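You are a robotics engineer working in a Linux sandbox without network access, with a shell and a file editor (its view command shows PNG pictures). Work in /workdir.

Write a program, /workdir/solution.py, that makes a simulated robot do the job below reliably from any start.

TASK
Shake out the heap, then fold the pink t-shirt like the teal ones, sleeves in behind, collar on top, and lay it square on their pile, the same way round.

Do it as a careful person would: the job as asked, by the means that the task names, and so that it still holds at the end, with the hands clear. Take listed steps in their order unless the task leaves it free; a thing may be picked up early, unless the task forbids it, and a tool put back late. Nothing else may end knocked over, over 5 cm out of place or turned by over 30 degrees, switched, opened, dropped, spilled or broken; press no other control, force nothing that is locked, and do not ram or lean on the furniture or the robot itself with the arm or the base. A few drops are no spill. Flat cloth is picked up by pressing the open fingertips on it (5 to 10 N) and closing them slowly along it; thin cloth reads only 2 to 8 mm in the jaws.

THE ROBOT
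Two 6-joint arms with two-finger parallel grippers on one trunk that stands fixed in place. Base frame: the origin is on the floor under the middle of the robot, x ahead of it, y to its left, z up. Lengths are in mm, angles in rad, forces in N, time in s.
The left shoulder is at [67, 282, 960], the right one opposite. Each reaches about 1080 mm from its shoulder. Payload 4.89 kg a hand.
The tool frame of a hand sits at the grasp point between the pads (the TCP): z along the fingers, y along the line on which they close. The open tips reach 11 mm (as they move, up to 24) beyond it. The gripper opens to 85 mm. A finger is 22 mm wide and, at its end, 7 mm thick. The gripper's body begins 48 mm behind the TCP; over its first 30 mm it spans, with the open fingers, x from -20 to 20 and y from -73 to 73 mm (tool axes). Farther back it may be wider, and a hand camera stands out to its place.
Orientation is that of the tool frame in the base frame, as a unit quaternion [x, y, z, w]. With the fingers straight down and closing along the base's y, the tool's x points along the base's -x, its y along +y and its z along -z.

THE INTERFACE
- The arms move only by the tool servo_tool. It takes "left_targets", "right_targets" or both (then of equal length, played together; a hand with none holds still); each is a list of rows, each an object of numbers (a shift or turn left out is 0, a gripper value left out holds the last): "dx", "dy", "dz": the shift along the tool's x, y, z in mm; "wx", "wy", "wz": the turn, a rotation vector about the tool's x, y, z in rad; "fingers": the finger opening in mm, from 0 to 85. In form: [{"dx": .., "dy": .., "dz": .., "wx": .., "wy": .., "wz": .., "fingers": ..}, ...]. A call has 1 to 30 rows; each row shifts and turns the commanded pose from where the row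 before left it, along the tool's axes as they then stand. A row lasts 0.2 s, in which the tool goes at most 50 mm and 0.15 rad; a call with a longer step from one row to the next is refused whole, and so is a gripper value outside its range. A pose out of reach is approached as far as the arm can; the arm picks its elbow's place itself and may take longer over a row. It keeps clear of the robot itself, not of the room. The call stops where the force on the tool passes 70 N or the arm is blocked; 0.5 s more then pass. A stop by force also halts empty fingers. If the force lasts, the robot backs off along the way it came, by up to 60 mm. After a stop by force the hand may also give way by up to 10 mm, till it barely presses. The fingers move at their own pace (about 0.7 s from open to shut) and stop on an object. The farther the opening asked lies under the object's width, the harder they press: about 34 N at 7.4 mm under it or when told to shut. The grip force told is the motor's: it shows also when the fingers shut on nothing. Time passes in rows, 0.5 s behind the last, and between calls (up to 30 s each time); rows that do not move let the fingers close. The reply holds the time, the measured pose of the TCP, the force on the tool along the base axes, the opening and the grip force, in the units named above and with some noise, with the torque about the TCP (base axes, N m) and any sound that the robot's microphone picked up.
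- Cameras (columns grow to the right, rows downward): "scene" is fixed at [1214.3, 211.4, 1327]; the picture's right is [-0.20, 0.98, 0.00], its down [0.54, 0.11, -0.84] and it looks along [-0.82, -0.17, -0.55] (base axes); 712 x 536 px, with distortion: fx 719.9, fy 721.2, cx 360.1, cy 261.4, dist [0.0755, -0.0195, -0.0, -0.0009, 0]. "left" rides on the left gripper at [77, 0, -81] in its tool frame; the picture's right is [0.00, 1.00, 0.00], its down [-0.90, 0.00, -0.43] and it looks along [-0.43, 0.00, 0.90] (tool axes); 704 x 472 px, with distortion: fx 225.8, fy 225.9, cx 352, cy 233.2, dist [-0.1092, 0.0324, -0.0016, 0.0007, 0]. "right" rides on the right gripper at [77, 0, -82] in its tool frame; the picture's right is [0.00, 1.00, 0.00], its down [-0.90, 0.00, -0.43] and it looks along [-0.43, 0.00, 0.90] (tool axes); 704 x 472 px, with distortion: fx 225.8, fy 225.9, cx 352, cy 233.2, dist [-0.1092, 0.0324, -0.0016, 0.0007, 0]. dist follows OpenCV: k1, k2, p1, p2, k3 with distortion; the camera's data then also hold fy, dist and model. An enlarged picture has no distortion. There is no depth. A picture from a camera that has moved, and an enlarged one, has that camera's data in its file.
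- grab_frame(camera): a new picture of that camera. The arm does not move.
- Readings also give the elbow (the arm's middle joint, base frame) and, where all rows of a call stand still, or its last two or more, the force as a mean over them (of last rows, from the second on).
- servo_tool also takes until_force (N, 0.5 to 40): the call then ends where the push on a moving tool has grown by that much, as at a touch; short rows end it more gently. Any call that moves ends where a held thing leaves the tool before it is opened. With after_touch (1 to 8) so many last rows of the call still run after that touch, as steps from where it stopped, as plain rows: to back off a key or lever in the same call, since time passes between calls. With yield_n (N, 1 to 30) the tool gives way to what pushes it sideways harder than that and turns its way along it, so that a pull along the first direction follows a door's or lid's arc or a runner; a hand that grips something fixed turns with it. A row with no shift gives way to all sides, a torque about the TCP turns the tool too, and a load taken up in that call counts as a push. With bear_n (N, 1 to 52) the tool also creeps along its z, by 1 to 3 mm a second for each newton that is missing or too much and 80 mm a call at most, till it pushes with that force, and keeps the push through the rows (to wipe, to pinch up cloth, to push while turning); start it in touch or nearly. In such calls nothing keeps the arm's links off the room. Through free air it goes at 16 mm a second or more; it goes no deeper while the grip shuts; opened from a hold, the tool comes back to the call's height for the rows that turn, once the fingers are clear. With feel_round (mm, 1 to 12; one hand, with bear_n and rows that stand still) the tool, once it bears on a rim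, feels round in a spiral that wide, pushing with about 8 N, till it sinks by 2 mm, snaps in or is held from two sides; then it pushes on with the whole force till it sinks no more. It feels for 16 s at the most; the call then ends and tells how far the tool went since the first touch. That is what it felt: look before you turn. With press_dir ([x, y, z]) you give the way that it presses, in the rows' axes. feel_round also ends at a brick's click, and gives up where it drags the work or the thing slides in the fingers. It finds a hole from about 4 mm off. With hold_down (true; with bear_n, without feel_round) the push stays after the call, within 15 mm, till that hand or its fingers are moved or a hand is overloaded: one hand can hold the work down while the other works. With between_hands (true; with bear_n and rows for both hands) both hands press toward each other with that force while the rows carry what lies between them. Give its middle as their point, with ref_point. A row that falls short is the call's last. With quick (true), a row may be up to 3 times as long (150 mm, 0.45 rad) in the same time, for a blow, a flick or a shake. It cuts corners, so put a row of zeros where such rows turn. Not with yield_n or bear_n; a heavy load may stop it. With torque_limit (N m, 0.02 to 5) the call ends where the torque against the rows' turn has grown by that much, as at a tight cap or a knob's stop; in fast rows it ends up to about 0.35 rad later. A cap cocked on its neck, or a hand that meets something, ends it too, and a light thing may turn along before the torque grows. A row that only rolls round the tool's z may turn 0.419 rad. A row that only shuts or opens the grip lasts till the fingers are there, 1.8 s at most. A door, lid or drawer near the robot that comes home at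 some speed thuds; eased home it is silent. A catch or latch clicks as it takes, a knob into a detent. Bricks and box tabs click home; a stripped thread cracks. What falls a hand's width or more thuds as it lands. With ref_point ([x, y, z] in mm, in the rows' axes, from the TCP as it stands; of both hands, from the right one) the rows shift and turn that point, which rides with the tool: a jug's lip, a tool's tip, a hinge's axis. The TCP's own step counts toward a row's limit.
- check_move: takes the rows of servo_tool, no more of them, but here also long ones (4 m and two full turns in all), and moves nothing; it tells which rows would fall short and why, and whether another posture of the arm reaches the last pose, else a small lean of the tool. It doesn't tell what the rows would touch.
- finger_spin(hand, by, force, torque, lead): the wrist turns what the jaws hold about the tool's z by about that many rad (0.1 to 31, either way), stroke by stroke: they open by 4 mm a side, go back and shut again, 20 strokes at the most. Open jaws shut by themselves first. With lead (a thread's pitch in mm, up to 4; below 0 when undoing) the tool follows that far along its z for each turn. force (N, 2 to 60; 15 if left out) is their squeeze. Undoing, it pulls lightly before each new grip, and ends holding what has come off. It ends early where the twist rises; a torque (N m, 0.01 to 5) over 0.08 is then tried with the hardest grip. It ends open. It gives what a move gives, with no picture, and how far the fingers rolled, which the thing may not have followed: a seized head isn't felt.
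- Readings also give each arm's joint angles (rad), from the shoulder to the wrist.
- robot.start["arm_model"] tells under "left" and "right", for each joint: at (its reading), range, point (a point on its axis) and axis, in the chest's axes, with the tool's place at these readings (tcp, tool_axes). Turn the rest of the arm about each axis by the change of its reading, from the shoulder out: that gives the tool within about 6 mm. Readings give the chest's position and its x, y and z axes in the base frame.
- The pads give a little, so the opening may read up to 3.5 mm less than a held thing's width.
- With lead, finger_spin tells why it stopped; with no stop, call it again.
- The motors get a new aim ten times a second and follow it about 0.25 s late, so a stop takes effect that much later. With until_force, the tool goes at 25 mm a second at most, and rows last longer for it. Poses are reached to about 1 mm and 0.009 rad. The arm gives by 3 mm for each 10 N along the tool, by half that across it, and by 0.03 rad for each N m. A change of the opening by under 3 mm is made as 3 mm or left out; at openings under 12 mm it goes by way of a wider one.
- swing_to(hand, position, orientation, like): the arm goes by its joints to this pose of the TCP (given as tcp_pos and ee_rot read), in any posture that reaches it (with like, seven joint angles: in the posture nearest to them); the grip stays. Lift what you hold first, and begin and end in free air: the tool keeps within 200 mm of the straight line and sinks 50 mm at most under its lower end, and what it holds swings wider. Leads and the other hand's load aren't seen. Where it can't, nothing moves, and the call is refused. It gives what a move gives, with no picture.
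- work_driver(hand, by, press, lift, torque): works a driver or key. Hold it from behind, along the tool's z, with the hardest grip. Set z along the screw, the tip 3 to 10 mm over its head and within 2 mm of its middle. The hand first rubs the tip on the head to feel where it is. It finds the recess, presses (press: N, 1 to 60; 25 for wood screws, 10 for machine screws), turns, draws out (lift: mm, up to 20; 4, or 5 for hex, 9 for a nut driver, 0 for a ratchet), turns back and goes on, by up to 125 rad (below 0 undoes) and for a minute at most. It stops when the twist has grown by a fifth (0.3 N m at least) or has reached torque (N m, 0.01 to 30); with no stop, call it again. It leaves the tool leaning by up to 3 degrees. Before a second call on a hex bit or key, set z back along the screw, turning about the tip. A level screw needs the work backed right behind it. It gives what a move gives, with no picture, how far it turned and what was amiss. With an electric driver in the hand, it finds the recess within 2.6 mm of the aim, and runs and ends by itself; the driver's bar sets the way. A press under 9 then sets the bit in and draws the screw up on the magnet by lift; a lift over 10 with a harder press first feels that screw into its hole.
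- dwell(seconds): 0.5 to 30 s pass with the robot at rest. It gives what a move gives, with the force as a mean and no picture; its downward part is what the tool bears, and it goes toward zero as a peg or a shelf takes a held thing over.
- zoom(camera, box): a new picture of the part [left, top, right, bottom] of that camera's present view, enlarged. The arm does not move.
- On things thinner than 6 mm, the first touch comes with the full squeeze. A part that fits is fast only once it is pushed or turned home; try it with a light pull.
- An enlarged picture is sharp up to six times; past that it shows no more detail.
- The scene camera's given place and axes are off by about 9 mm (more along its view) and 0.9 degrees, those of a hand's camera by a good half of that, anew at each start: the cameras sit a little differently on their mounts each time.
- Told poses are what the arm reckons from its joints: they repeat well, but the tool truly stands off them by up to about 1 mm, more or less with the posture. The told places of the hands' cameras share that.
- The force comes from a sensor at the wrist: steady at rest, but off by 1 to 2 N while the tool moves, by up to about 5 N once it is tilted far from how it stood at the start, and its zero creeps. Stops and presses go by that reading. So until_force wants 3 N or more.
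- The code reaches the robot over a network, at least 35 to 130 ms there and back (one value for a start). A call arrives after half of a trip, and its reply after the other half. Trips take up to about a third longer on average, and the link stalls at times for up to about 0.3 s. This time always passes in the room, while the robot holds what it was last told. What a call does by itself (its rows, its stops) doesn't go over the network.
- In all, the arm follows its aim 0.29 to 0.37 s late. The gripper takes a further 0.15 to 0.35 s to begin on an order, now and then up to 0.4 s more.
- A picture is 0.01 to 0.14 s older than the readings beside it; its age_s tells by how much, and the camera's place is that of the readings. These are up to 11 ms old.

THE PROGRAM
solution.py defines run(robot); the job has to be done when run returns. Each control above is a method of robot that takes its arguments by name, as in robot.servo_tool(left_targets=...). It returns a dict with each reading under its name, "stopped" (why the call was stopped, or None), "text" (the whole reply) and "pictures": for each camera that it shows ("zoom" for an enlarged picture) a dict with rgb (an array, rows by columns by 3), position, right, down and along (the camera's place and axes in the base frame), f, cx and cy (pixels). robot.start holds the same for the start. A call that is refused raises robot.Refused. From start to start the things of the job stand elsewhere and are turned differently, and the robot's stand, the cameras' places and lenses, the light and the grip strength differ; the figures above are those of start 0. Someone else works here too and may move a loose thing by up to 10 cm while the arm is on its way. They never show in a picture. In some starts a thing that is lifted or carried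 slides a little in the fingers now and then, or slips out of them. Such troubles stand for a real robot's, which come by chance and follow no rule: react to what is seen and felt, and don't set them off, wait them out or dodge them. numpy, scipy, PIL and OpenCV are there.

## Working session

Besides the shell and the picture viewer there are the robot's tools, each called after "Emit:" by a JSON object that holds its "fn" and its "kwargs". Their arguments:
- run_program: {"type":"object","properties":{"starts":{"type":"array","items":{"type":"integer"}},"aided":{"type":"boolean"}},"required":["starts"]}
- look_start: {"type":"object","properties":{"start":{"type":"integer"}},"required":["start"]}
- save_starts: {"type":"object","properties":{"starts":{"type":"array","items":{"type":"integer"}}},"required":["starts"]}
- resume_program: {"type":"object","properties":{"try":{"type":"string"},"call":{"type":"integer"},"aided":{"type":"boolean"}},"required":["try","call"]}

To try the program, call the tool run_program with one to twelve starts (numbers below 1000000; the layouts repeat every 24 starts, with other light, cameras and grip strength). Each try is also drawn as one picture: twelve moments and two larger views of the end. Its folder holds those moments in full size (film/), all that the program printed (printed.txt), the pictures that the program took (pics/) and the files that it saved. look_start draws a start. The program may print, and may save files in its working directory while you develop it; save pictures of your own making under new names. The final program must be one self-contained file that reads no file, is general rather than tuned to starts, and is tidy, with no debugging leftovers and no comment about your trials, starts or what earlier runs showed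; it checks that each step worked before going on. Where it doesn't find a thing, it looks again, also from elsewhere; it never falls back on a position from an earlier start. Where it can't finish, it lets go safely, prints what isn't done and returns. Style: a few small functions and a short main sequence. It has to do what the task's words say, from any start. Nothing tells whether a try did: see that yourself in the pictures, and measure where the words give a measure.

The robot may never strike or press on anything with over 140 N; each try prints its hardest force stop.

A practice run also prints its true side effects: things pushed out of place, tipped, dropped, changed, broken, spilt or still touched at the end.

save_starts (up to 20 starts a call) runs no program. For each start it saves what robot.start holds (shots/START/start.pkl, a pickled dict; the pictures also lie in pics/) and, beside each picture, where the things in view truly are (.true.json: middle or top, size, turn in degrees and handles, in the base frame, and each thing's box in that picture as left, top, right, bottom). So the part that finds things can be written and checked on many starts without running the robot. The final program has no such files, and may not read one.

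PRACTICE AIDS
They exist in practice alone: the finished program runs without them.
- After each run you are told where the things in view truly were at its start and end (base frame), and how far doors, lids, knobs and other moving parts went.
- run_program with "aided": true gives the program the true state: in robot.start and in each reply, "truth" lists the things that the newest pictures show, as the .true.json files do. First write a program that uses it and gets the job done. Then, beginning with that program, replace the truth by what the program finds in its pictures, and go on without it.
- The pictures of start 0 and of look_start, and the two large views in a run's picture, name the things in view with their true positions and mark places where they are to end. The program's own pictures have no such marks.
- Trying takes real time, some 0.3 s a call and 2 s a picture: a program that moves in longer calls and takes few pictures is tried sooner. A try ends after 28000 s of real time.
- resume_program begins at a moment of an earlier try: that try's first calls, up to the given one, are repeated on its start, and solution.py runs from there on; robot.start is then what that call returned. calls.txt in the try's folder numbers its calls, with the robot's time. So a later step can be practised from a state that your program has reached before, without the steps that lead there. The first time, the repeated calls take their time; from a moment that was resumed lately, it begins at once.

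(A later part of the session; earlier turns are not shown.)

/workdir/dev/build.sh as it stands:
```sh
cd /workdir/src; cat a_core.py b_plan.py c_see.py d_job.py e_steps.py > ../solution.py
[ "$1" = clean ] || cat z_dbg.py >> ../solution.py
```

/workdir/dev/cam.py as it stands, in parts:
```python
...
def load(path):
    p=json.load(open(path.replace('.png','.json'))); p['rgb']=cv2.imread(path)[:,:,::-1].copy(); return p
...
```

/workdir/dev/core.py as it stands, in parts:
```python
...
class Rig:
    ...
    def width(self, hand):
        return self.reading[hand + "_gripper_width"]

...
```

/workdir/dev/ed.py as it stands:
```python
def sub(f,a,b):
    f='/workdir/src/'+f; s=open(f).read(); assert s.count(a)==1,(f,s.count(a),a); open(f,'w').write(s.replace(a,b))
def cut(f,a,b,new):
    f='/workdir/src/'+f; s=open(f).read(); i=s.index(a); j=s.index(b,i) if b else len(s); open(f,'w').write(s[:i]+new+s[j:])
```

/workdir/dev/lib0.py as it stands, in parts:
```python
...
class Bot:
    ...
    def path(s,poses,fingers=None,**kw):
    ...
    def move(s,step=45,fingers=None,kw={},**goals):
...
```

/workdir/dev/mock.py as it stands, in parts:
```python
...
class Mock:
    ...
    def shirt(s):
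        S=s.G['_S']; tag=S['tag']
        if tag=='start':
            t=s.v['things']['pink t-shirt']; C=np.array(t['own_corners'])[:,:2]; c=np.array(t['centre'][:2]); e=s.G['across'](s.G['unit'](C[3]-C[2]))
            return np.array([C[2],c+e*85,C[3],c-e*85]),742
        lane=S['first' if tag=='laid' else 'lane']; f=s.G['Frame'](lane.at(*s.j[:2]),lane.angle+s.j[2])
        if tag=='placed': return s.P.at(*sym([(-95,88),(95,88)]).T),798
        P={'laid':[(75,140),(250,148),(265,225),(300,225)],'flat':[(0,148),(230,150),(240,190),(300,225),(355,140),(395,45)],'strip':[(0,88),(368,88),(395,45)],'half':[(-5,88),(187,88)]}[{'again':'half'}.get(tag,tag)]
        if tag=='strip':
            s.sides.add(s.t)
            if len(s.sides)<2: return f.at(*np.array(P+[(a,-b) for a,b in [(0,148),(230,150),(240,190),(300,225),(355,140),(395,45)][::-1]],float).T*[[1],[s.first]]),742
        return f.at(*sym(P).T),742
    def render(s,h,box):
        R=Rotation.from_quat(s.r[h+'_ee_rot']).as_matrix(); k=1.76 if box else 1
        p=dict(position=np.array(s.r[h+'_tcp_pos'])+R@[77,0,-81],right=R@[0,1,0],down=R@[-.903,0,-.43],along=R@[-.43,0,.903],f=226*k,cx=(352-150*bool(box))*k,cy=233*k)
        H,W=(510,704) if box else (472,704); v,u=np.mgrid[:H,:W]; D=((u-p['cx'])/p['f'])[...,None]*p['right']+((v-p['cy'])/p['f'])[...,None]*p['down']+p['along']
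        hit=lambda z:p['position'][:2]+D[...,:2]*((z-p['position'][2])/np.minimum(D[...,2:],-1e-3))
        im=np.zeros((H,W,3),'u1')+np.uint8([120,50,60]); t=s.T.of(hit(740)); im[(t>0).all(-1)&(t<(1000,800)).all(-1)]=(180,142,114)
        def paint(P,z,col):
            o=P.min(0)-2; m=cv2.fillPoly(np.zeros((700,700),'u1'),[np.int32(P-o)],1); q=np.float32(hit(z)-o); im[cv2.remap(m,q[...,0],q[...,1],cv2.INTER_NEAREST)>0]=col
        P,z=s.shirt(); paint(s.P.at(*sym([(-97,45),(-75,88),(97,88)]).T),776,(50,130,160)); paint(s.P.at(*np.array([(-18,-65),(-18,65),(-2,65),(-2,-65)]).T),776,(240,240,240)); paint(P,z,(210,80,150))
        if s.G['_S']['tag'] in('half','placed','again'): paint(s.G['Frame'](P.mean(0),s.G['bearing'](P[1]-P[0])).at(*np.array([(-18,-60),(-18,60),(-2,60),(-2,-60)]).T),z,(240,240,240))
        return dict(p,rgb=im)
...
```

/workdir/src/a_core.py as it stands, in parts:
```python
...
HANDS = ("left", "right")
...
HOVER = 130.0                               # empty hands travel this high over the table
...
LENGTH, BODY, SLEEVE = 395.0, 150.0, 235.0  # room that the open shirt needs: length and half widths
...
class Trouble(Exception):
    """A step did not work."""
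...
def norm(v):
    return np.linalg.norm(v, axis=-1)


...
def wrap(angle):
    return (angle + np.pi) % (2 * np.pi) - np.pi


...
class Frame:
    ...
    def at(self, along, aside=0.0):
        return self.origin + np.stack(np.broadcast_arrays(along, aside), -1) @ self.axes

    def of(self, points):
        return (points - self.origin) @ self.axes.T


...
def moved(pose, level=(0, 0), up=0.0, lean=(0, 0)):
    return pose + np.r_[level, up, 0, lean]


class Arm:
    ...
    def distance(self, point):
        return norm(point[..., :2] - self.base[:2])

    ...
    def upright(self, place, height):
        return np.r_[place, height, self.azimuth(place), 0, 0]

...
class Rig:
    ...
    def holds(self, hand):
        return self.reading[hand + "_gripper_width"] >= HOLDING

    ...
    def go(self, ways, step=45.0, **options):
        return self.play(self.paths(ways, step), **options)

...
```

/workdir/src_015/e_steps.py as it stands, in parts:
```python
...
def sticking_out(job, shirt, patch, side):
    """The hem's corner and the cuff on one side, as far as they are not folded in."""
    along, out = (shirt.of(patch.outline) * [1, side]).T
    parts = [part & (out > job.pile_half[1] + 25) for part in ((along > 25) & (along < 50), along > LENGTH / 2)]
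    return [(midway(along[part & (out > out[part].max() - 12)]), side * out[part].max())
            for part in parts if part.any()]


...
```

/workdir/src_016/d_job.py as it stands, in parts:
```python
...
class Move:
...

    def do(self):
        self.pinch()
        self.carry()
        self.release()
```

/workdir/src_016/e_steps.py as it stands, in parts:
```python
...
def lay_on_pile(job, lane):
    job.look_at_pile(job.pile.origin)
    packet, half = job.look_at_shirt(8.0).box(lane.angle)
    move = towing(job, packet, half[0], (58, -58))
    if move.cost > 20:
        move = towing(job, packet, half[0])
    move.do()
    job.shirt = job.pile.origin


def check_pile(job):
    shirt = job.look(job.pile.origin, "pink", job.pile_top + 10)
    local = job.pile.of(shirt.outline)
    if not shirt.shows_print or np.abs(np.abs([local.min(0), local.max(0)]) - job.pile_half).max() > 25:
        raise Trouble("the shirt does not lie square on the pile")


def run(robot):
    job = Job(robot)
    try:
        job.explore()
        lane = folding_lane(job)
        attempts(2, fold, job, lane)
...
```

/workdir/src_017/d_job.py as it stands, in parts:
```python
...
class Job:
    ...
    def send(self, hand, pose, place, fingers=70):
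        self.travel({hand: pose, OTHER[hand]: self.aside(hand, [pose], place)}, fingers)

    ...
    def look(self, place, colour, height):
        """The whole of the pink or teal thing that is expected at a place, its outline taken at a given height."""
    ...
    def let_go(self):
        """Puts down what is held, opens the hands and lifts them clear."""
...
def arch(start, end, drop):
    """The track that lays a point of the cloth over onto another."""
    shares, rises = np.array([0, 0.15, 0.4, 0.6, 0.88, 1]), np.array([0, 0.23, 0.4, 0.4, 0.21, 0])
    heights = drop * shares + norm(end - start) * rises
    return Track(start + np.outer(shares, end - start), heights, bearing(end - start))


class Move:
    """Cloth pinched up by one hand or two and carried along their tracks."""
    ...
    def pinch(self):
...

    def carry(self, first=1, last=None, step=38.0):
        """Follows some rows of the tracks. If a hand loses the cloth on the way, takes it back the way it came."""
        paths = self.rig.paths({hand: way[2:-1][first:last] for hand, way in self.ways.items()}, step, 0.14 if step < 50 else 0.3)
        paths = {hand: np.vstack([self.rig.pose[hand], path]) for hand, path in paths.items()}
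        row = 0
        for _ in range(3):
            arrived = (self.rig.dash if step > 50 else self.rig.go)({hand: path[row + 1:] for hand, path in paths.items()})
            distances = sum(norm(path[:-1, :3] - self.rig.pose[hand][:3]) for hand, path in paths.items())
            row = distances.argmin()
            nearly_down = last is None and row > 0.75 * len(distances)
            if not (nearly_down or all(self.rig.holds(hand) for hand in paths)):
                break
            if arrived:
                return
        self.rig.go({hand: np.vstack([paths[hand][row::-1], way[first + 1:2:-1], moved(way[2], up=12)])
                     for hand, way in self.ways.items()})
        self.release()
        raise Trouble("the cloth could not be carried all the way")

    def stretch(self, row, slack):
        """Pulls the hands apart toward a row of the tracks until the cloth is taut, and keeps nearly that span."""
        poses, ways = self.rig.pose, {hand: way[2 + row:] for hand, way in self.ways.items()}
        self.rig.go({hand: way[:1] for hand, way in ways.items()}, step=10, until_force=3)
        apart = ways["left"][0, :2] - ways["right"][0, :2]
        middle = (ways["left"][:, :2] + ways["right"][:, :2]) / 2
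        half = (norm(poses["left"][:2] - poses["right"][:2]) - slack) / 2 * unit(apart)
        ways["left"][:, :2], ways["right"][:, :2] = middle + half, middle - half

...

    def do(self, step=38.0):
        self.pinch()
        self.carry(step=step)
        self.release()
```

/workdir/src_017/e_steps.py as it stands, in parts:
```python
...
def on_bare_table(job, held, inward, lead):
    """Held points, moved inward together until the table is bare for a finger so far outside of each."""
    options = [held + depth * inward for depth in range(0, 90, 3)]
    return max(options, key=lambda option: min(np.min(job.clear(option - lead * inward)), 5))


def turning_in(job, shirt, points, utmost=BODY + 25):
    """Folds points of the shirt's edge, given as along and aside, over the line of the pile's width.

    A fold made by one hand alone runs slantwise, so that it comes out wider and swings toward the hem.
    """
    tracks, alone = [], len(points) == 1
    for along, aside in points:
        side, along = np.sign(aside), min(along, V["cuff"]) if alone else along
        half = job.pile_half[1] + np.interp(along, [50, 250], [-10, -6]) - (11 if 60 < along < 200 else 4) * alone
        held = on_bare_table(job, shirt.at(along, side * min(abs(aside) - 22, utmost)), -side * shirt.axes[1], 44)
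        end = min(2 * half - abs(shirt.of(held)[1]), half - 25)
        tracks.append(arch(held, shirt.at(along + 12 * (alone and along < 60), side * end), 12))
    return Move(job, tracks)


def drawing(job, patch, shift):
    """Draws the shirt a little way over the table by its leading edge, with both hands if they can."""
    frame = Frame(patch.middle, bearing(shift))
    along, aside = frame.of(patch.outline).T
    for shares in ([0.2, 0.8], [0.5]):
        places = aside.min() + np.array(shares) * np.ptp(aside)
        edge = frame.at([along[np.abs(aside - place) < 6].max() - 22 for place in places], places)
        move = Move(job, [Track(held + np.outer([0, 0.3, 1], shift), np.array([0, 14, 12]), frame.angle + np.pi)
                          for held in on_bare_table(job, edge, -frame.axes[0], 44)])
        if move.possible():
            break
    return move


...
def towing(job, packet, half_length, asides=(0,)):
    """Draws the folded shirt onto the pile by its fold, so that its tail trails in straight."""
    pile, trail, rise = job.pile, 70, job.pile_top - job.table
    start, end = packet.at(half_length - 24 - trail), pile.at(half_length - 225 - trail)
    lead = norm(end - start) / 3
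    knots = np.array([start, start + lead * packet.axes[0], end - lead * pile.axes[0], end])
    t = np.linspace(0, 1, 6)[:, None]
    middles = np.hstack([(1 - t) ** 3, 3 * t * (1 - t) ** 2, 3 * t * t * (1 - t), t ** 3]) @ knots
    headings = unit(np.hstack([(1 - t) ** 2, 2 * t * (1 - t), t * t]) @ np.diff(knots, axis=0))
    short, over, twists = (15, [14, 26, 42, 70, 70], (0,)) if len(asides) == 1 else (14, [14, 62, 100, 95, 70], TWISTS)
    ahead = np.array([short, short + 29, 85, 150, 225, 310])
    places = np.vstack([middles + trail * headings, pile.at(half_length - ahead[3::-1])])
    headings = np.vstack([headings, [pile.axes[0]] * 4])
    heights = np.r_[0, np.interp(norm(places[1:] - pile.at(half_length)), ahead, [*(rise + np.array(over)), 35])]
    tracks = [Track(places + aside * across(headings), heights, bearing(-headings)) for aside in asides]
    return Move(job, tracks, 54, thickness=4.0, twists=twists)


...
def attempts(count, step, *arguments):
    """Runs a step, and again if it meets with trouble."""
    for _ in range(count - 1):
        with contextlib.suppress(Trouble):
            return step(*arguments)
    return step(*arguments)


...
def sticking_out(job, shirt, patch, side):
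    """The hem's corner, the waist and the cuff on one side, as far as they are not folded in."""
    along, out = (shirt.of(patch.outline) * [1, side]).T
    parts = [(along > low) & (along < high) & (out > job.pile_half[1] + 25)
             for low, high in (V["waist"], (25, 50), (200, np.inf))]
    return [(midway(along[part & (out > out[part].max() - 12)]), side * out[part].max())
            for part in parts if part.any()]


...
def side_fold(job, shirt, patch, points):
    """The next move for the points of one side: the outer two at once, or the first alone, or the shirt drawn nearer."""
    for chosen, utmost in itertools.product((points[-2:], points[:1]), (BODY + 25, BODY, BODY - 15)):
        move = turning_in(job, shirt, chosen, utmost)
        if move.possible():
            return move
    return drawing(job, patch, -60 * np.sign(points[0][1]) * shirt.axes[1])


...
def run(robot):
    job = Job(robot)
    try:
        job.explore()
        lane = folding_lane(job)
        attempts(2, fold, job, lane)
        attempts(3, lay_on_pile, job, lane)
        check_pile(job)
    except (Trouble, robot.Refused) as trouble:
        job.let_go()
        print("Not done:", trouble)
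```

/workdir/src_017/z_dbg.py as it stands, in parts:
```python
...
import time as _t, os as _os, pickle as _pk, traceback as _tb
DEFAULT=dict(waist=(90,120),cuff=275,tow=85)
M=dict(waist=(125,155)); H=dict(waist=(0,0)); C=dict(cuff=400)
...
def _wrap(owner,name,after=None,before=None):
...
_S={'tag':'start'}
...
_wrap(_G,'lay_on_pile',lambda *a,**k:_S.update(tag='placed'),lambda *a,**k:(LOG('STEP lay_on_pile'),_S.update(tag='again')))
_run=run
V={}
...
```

View /tmp/m15.png

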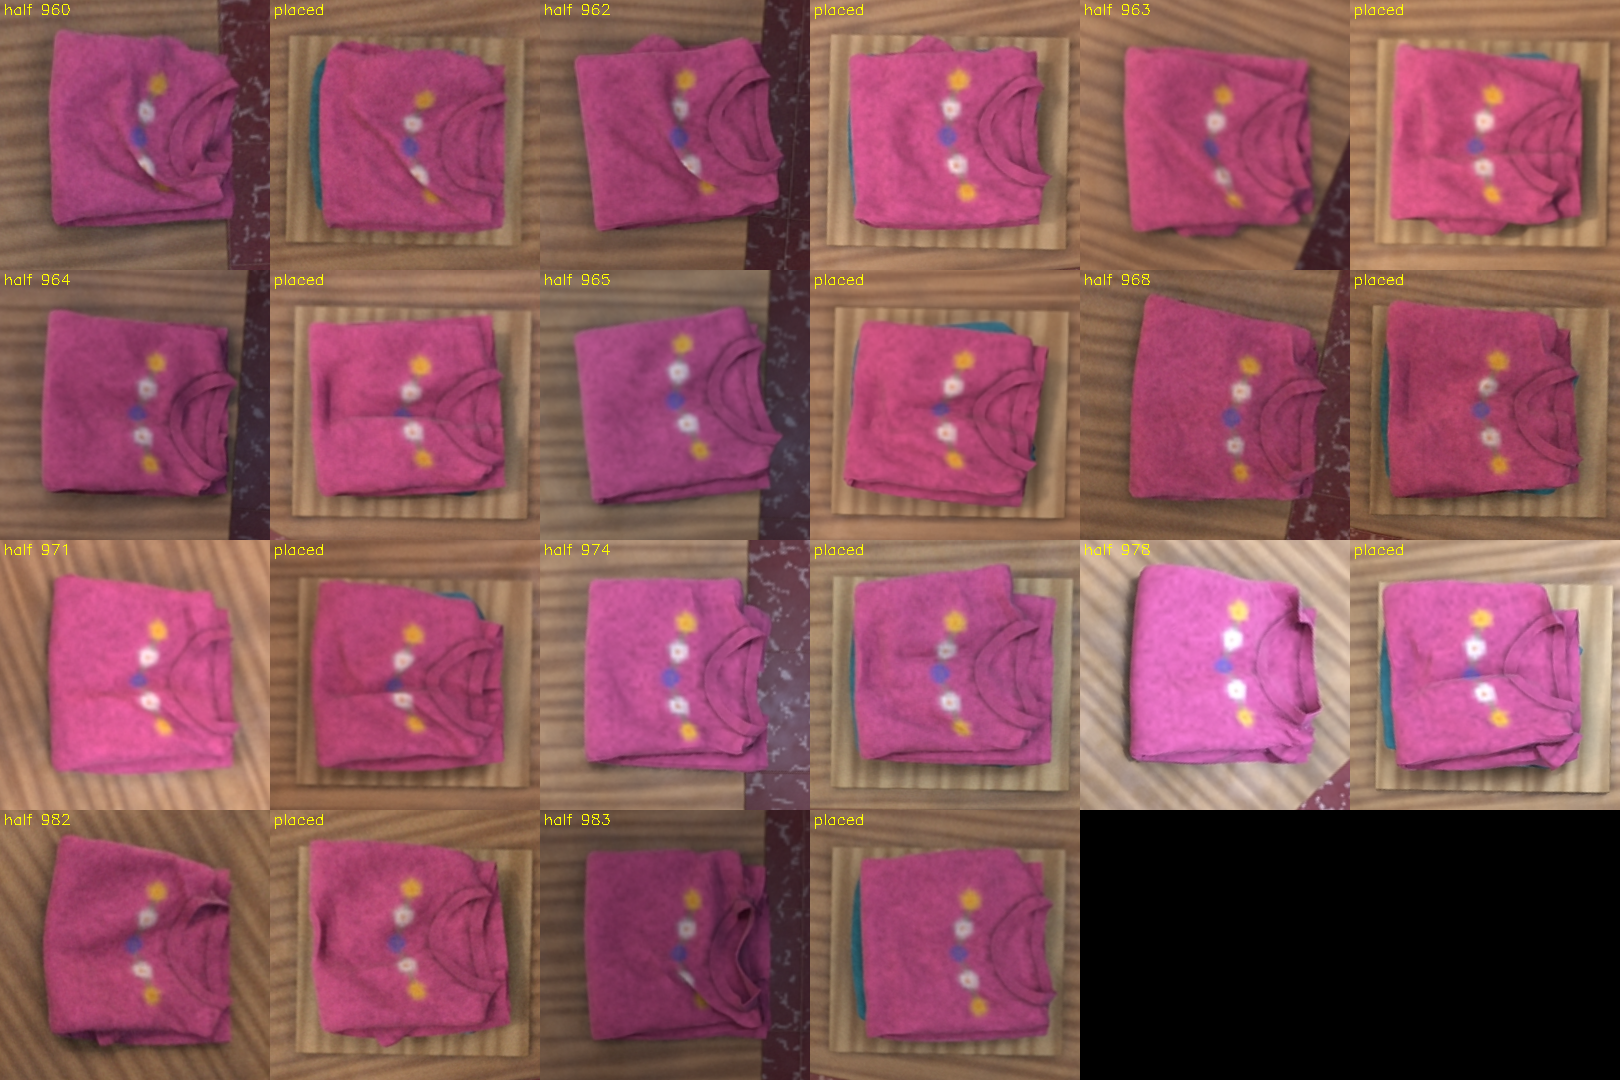

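View /tmp/m.png

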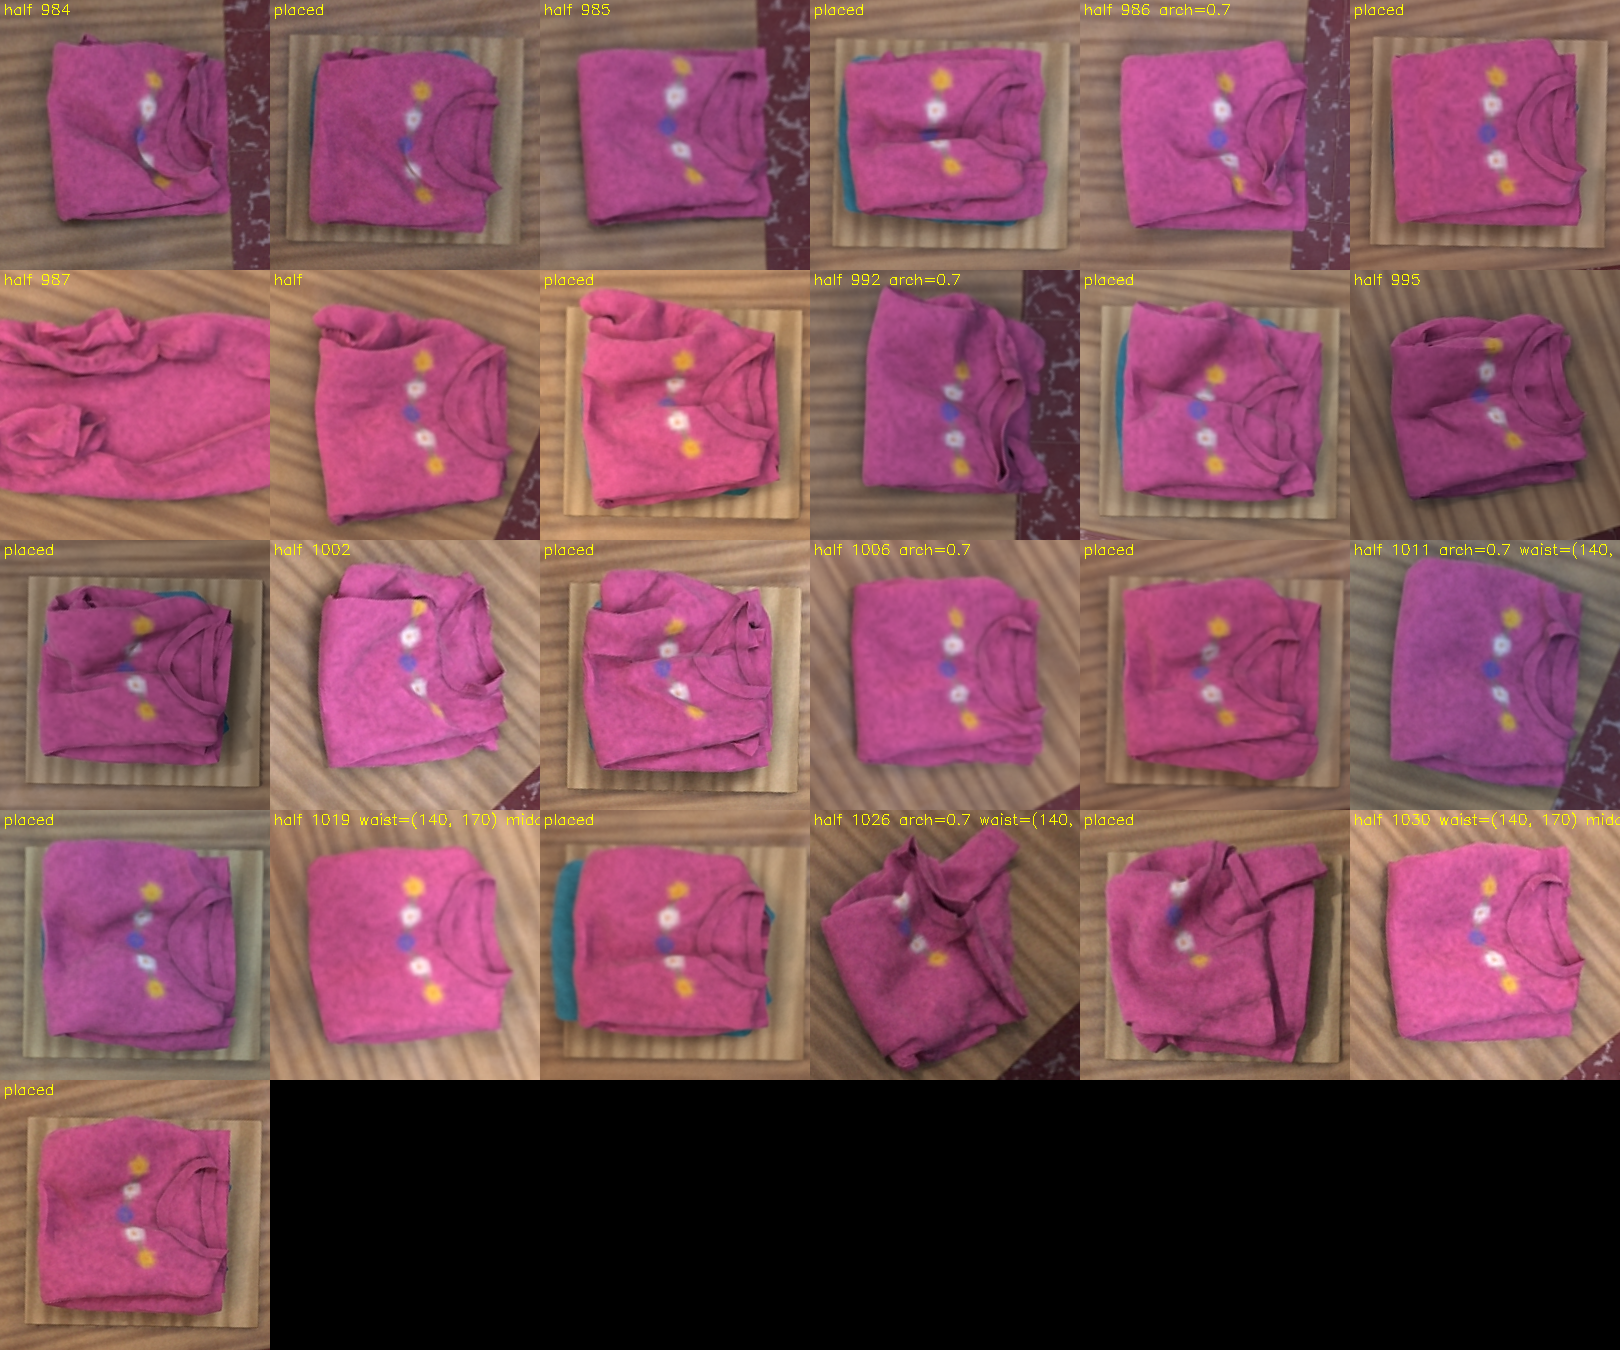

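```bash
cd /workdir; python3 - <<'E'
import cv2,glob,pickle,numpy as np
ims=[]
for k in ('015_start964','015_start971','015_start978','017_start1059','017_start1083','015_start963'):
    f=sorted(glob.glob(f'runs/{k}/p*_zoom.pkl'))[-1]; p=pickle.load(open(f,'rb')); im=cv2.imdecode(p['rgb'],1)[...,::-1]
    hsv=cv2.cvtColor(np.ascontiguousarray(im),cv2.COLOR_BGR2HSV); m=(hsv[...,0]>145)&(hsv[...,0]<172)&(hsv[...,1]>90)&(hsv[...,2]>140); m=cv2.erode(m.astype('u1'),np.ones((9,9)))
    y,x=np.median(np.nonzero(m),axis=1).astype(int); c=cv2.resize(np.ascontiguousarray(im[max(y-125,0):y+125,x-125:x+125]),(520,520),interpolation=cv2.INTER_CUBIC); cv2.putText(c,k,(5,20),0,.6,(0,255,255),1); ims.append(c)
cv2.imwrite('/tmp/m.png',np.vstack([np.hstack(ims[:3]),np.hstack(ims[3:])]))
E
ls runs/015_start964/film
```

```text
00_0s.png
01_19s.png
02_40s.png
03_54s.png
04_73s.png
05_87s.png
06_105s.png
07_123s.png
08_143s.png
09_154s.png
10_177s.png
11_197s.png
```

View /tmp/m.png

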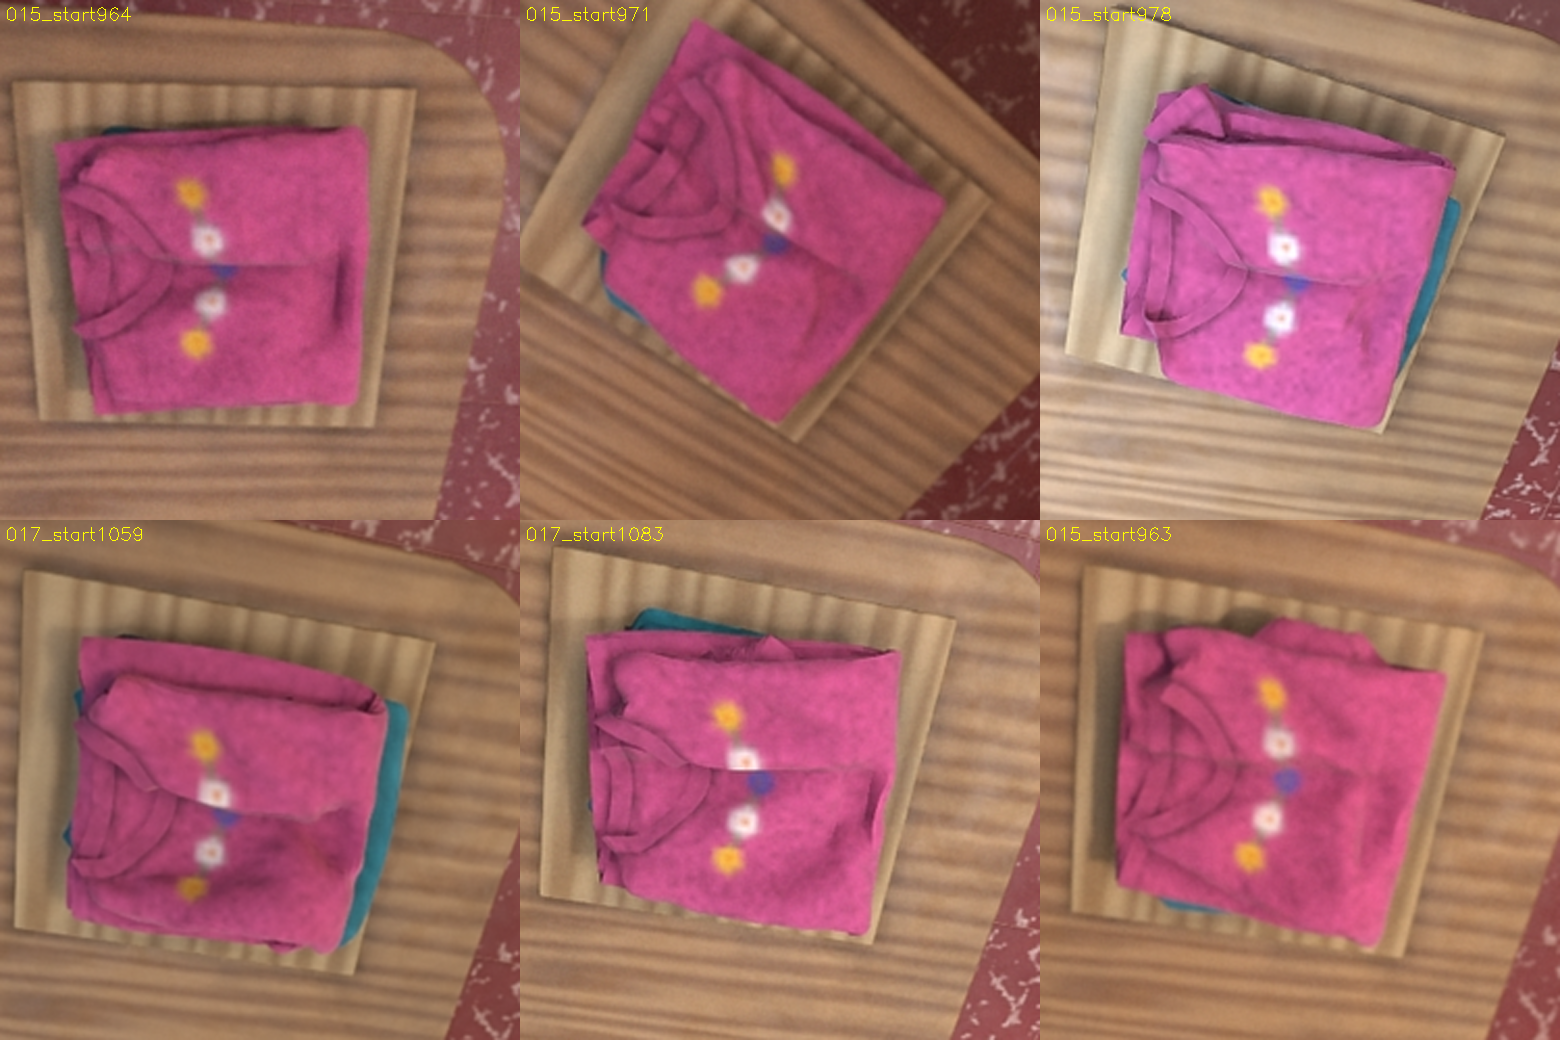

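View /workdir/runs/015_start964/film.png

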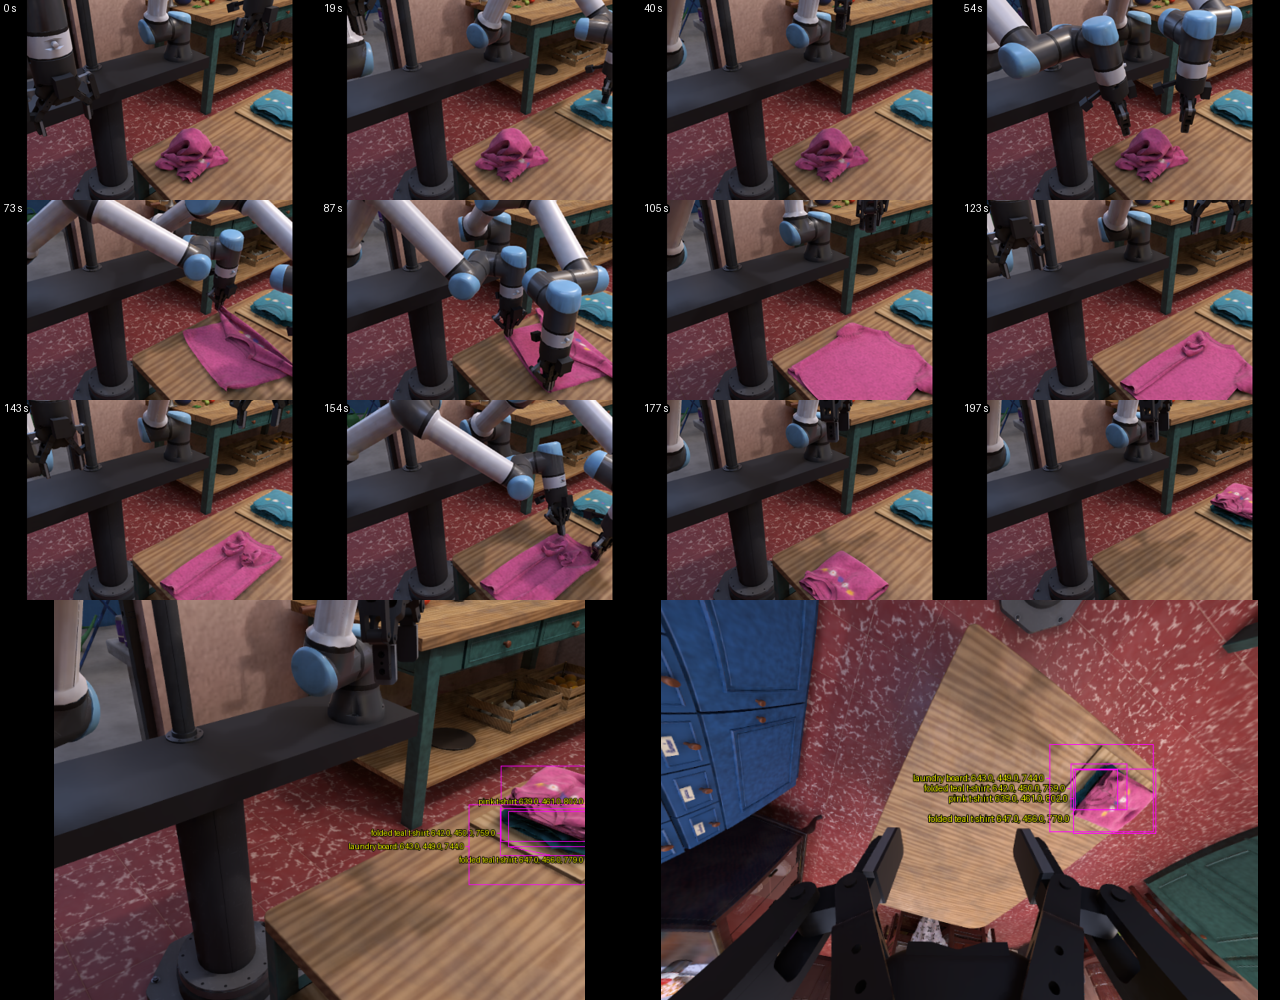

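```bash
cd /workdir; python3 - <<'E'
exec(open('dev/ed.py').read())
import inspect
print(open('dev/ed.py').read())
E
grep -n "V\[" src/*.py
```

```text
def sub(f,a,b):
    f='/workdir/src/'+f; s=open(f).read(); assert s.count(a)==1,(f,s.count(a),a); open(f,'w').write(s.replace(a,b))
def cut(f,a,b,new):
    f='/workdir/src/'+f; s=open(f).read(); i=s.index(a); j=s.index(b,i) if b else len(s); open(f,'w').write(s[:i]+new+s[j:])

src/e_steps.py:60:        side, along = np.sign(aside), min(along, V["cuff"]) if alone else along
src/e_steps.py:281:             for low, high in (V["waist"], (25, 50), (200, np.inf))]
src/e_steps.py:351:    move.do(V["tow"] if len(move.ways) == 1 else 38)
```

```bash
cd /workdir; python3 - <<'E'
exec(open('dev/ed.py').read())
cut('e_steps.py','def turning_in','def drawing','''def turning_in(job, shirt, points, utmost=BODY + 25):
    """Folds points of the shirt's edge, given as along and aside, over the line of the pile's width.

    A fold made by one hand alone runs slantwise: it comes out wider, and the hem's corner swings back.
    """
    tracks, alone = [], len(points) == 1
    for along, aside in points:
        side, along = np.sign(aside), min(along, 0.7 * LENGTH) if alone else along
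        half = job.pile_half[1] - np.interp(along, [50, 130, 250], [14, 19, 10] if alone else [10, 8, 6])
        held = on_bare_table(job, shirt.at(along, side * min(abs(aside) - 22, utmost)), -side * shirt.axes[1], 44)
        end = min(2 * half - abs(shirt.of(held)[1]), half - 25)
        tracks.append(arch(held, shirt.at(along + 12 * (alone and along < 60), side * end), 12))
    return Move(job, tracks)


''')
sub('e_steps.py','''"""The hem's corner, the waist and the cuff on one side, as far as they are not folded in."""''','''"""The hem's corner and the cuff on one side, as far as they are not folded in."""''')
sub('e_steps.py','''    parts = [(along > low) & (along < high) & (out > job.pile_half[1] + 25)
             for low, high in (V["waist"], (25, 50), (200, np.inf))]
''','''    parts = [(along > low) & (along < high) & (out > job.pile_half[1] + 25) for low, high in ((25, 50), (200, np.inf))]
''')
sub('e_steps.py','''    """The next move for the points of one side: the outer two at once, or the first alone, or the shirt drawn nearer."""
    for chosen, utmost in itertools.product((points[-2:], points[:1]), (BODY + 25, BODY, BODY - 15)):''','''    """The next move for the points of one side: all at once, or the first alone, or else the shirt drawn nearer."""
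    for chosen, utmost in itertools.product((points, points[:1]), (BODY + 25, BODY, BODY - 15)):''')
sub('e_steps.py','''    move.do(V["tow"] if len(move.ways) == 1 else 38)
    job.shirt = job.pile.origin
''','''    move.do()
    job.shirt = job.pile.origin


def smooth(job):
    """Spreads two fingers on the shirt to draw out the crease down its middle."""
    rig, hand = job.rig, min(HANDS, key=lambda hand: job.rig.arm[hand].distance(job.pile.origin))
    for along in V["at"]:
        above = rig.arm[hand].upright(job.pile.at(along), job.table + HOVER)
        above[3] += wrap(2 * (job.pile.angle - above[3])) / 2
        job.send(hand, above, job.shirt, fingers=V["op"][0])
        rig.go({hand: [moved(above, up=job.pile_top - 8 - above[2])]}, step=10, until_force=4)
        rig.go({hand: [moved(rig.pose[hand], up=-2.5)]})
        rig.go({hand: [moved(rig.pose[hand], up=-V["down"])]}, fingers=V["op"][1])
        rig.go({hand: [above]})
''')
sub('e_steps.py','''        attempts(3, lay_on_pile, job, lane)
''','''        attempts(3, lay_on_pile, job, lane)
        smooth(job)
''')
sub('e_steps.py','short, over, twists = (15, [14, 26, 42, 70, 70], (0,))','short, over, twists = (10, [14, 26, 42, 70, 70], (0,))')
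cut('d_job.py','    def carry(','    def stretch','''    def carry(self, first=1, last=None, step=38.0):
        """Follows some rows of the tracks, and cuts a corner where an arm stalls.

        If a hand loses the cloth on the way, it is taken back the way it came.
        """
        paths = self.rig.paths({hand: way[2:-1][first:last] for hand, way in self.ways.items()}, step)
        paths = {hand: np.vstack([self.rig.pose[hand], path]) for hand, path in paths.items()}
        row = 0
        for skip in (1, 3, 5):
            arrived = self.rig.go({hand: path[min(row + skip, len(path) - 1):] for hand, path in paths.items()})
            distances = sum(norm(path[:-1, :3] - self.rig.pose[hand][:3]) for hand, path in paths.items())
            row = distances.argmin()
            nearly_down = last is None and row > 0.75 * len(distances)
            if not (nearly_down or all(self.rig.holds(hand) for hand in paths)):
                break
            if arrived:
                return
        self.rig.go({hand: np.vstack([paths[hand][:row][::-1], way[first + 1:2:-1], moved(way[2], up=12)])
                     for hand, way in self.ways.items()})
        self.job.let_go()
        raise Trouble("the cloth could not be carried all the way")

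''')
sub('d_job.py','''    def do(self, step=38.0):
        self.pinch()
        self.carry(step=step)''','''    def do(self):
        self.pinch()
        self.carry()''')
cut('z_dbg.py','DEFAULT=','_log=','''DEFAULT=dict(at=(30,-20),op=(30,75),down=0)
B=dict(op=(50,85),down=3); C=dict(op=(36,85),down=4,at=(5,))
VARIANTS={k:dict(DEFAULT,**v) for k,v in {1107:B,1109:B,1115:B,1122:B,1111:C,1117:C,1123:C,1126:C}.items()}
''')
sub('z_dbg.py',"_run=run","_wrap(_G,'smooth',before=lambda job:(job.look(job.pile.origin,'pink',job.pile_top+10),_S.update(tag='smooth')))\n_run=run")
E
sh dev/build.sh; export OMP_NUM_THREADS=1; sed -i "s/if tag=='placed': return/if tag in('placed','smooth'): return/; s/in('half','placed','again')/in('half','placed','again','smooth')/" dev/mock.py; python3 dev/mock.py 1105 1112 1107 1111; tail -22 /tmp/mock/0_start1107/log.txt | cut -c1-150; cat dev/score.py; cat dev/looks.py
```

```text
1105 1 sim 142 cpu 26 gap 23 room 11 lane vu[193  14] -2 first [300 210] 88 1.8rl 6.4rl 0.0rl 4.9rl 3.5rl 0.0l 
1112 8 sim 143 cpu 25 gap 22 room 13 lane vu[217 -10] 2 first [225   0] 2 1.1rl 3.6rl 0.5rl 0.0l 2.2rl 0.0l 
1107 3 sim 146 cpu 23 gap 21 room 5 lane vu[287  43] 23 first [168  17] -7 4.6rl 3.1rl 4.7lr 0.0l 4.3rl 0.0l 
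1111 7 sim 140 cpu 24 gap 9 room 1 lane vu[251  10] 6 first [251  10] 6 1.0rl 3.1rl 1.7rl 0.0rl 2.8rl 0.2l 
105 t 118.4 dt0 rows 3 l:[631.68, 515.42, 772.13] F[0, 0, np.float64(0.0)] w3 g0.0  
106 t 119.3 dt0 rows 1 l:[631.68, 515.42, 772.13] F[0, 0, np.float64(0.0)] w3 g0.0  
107 t 123.6 dt0 rows 18 l:[236.55, 826.05, 828.51] F[0, 0, np.float64(0.0)] w3 g0.0  
108 t 124.5 dt0 rows 1 l:[236.55, 826.05, 828.51] F[0, 0, np.float64(0.0)] w26.0 g0.0  
109 t 125.6 dt0 rows 2 l:[236.55, 826.05, 902.51] F[0, 0, np.float64(0.0)] w26.0 g0.0  
110 t 126.9 dt0 rows 3 l:[301.97, 773.36, 1187.0] F[0, 0, np.float64(0.0)] w70.0 g0.0 r:[471.02, -292.91, 1092.5] F[0, 0, np.float64(0.0)] w70.0 g0.0 
111 zoom {'camera': 'left', 'box': [150, 0, 550, 290]}
LOOK placed 111 at 299 769 798 0.840 area 33531 print 714 left
112 t 128.4 dt0 rows 4 l:[277.12, 789.72, 902.52] F[0, 0, np.float64(0.0)] w50.0 g0.0 r:[471.02, -292.91, 1092.5] F[0, 0, np.float64(0.0)] w50.0 g0.0 
113 t 133.1 dt0 rows 10 l:[277.12, 789.72, 814.5] F[0, 0, np.float64(0.0)] w50.0 g0.0 force 
114 t 134.0 dt0 rows 1 l:[277.12, 789.72, 812.0] F[0, 0, np.float64(0.0)] w50.0 g0.0  
115 t 134.9 dt0 rows 1 l:[277.12, 789.72, 809.0] F[0, 0, np.float64(0.0)] w85.0 g0.0  
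116 t 136.2 dt0 rows 3 l:[277.09, 789.72, 902.51] F[0, 0, np.float64(0.0)] w85.0 g0.0  
117 t 137.1 dt0 rows 1 l:[314.34, 756.36, 902.51] F[0, 0, np.float64(0.0)] w50.0 g0.0 r:[471.02, -292.91, 1092.5] F[0, 0, np.float64(0.0)] w50.0 g0.0 
118 t 141.8 dt0 rows 10 l:[314.34, 756.36, 814.5] F[0, 0, np.float64(0.0)] w50.0 g0.0 force 
119 t 142.7 dt0 rows 1 l:[314.34, 756.36, 812.0] F[0, 0, np.float64(0.0)] w50.0 g0.0  
120 t 143.6 dt0 rows 1 l:[314.34, 756.36, 809.0] F[0, 0, np.float64(0.0)] w85.0 g0.0  
121 t 144.9 dt0 rows 3 l:[314.34, 756.36, 902.51] F[0, 0, np.float64(0.0)] w85.0 g0.0  
122 t 146.4 dt0 rows 4 l:[301.94, 773.36, 1187.03] F[0, 0, np.float64(0.0)] w70.0 g0.0 r:[471.02, -292.91, 1092.5] F[0, 0, np.float64(0.0)] w70.0 g0.0
123 zoom {'camera': 'left', 'box': [150, 0, 550, 290]}
LOOK smooth 123 at 299 769 798 0.840 area 33536 print 710 left
END
"""final silhouette in the frame of the (start) top teal"""
import sys,re,pickle; sys.path.insert(0,'/workdir/dev')
from stats import *
G={}; exec(''.join(open('/workdir/src/'+f).read() for f in('a_core.py','b_plan.py','c_see.py')),G); globals().update({k:v for k,v in G.items() if k in('TopView','Patch','Frame','wrap','midway','bearing','norm')})
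L=pickle.load(open('/workdir/dev/layouts.pkl','rb'))
def shape(P,ang):
    b,h=P.box(ang); q=b.of(P.points); 
    # protrusion: beyond the line where the width of the silhouette falls under 40 %
    pro=[]
    for ax in(0,1):
        for s in(1,-1):
            x=s*q[:,ax]; hist,e=np.histogram(x,np.arange(-150,151,3)); pro.append(x.max()-e[1:][hist>0.35*hist.max()].max())
    return b,h,P.area/(4*h.prod()),pro
for n in sys.argv[1:]:
  for d in runs(n):
    s=int(d.split('start')[1].split('_')[0]); top=L[s%24]['things']['folded teal t-shirt']; T=Frame(top['centre'][:2],np.radians(top['yaw']-90)); out=f'{s} L{s%24:<2d}'
    LK=looks(d)
    for want,z in(('half',750),('placed',800)):
        c=[x for x in LK if x[0]==want]
        if not c: continue
        tag,p,c,_,turn=c[-1]; v=TopView(p,c,z); v.confine(job_of(d).on_table(v.places)); P=Patch(v,'pink'); b,h,fill,pro=shape(P,turn+np.pi/2)
        out+=f' | {want} {2*h[0]:.0f}x{2*h[1]:.0f} fill {fill:.2f} out {max(pro):2.0f} print {np.ptp(b.of(P.print)[:,1]) if len(P.print) else 0:3.0f}'
        if want=='placed':
            q=T.of(P.outline); e=[-q[:,0].min()-99.5,q[:,0].max()-99.5,-q[:,1].min()-90,q[:,1].max()-90]
            out+=' turn %4.1f edges collar %3.0f fold %3.0f far %3.0f near %3.0f'%(np.degrees(wrap(b.angle-T.angle)),*e)
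    print(out,var(d))
import sys,re; sys.path.insert(0,'/workdir/dev')
from cam import *
def view(p,c,z,turn,half=270,res=2.):
    s=np.arange(half,-half,-res); A,B=np.meshgrid(s,s,indexing='ij'); ca,sa=np.cos(turn),np.sin(turn)
    u,v=project(p,np.stack([c[0]+A*ca-B*sa,c[1]+A*sa+B*ca,np.full(A.shape,z)],-1))
    return cv2.remap(p['rgb'],u.astype('f4'),v.astype('f4'),cv2.INTER_AREA)
def looks(d):
    out=[]
    for l in open(d+'/log.txt'):
        if l.startswith('LOOK'):
            t=l.split(); f=glob.glob(f'{d}/p{int(t[2]):03d}_*.pkl')
            if f: out.append((t[1],pk(f[0]),(float(t[4]),float(t[5])),float(t[6]),float(t[7])))
    return out
def var(d):
    v=[l for l in open(d+'/log.txt') if l.startswith('variant')]
    return v[0].strip()[8:] if v else ''
def runs(n): return sorted(glob.glob(f'/workdir/runs/{int(n):03d}_*'),key=lambda s:int(re.findall(r'start(\d+)',s)[0]))
if __name__=='__main__':
    import argparse; A=argparse.ArgumentParser(); A.add_argument('n'); A.add_argument('sel',nargs='*',type=int); A.add_argument('-t',default=''); A.add_argument('-r',type=float,default=2.); A.add_argument('-c',type=int,default=0); A.add_argument('-H',type=int,default=270); A=A.parse_args(); rows=[]
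    for i,d in enumerate(runs(A.n)):
        if A.sel and i not in A.sel: continue
        r=[]
        for tag,p,c,z,turn in looks(d):
            if A.t and tag not in A.t.split(','): continue
            r.append(label(view(p,c,z+2,turn,A.H,A.r),tag+(' '+d.split('start')[1]+' '+var(d) if not r else '')))
        if r: rows.append(r)
    if A.c: grid([im for r in rows for im in r],A.c)
    else:
        m=max(map(len,rows)); grid([im for r in rows for im in r+[rows[0][0]*0]*(m-len(r))],m)
```

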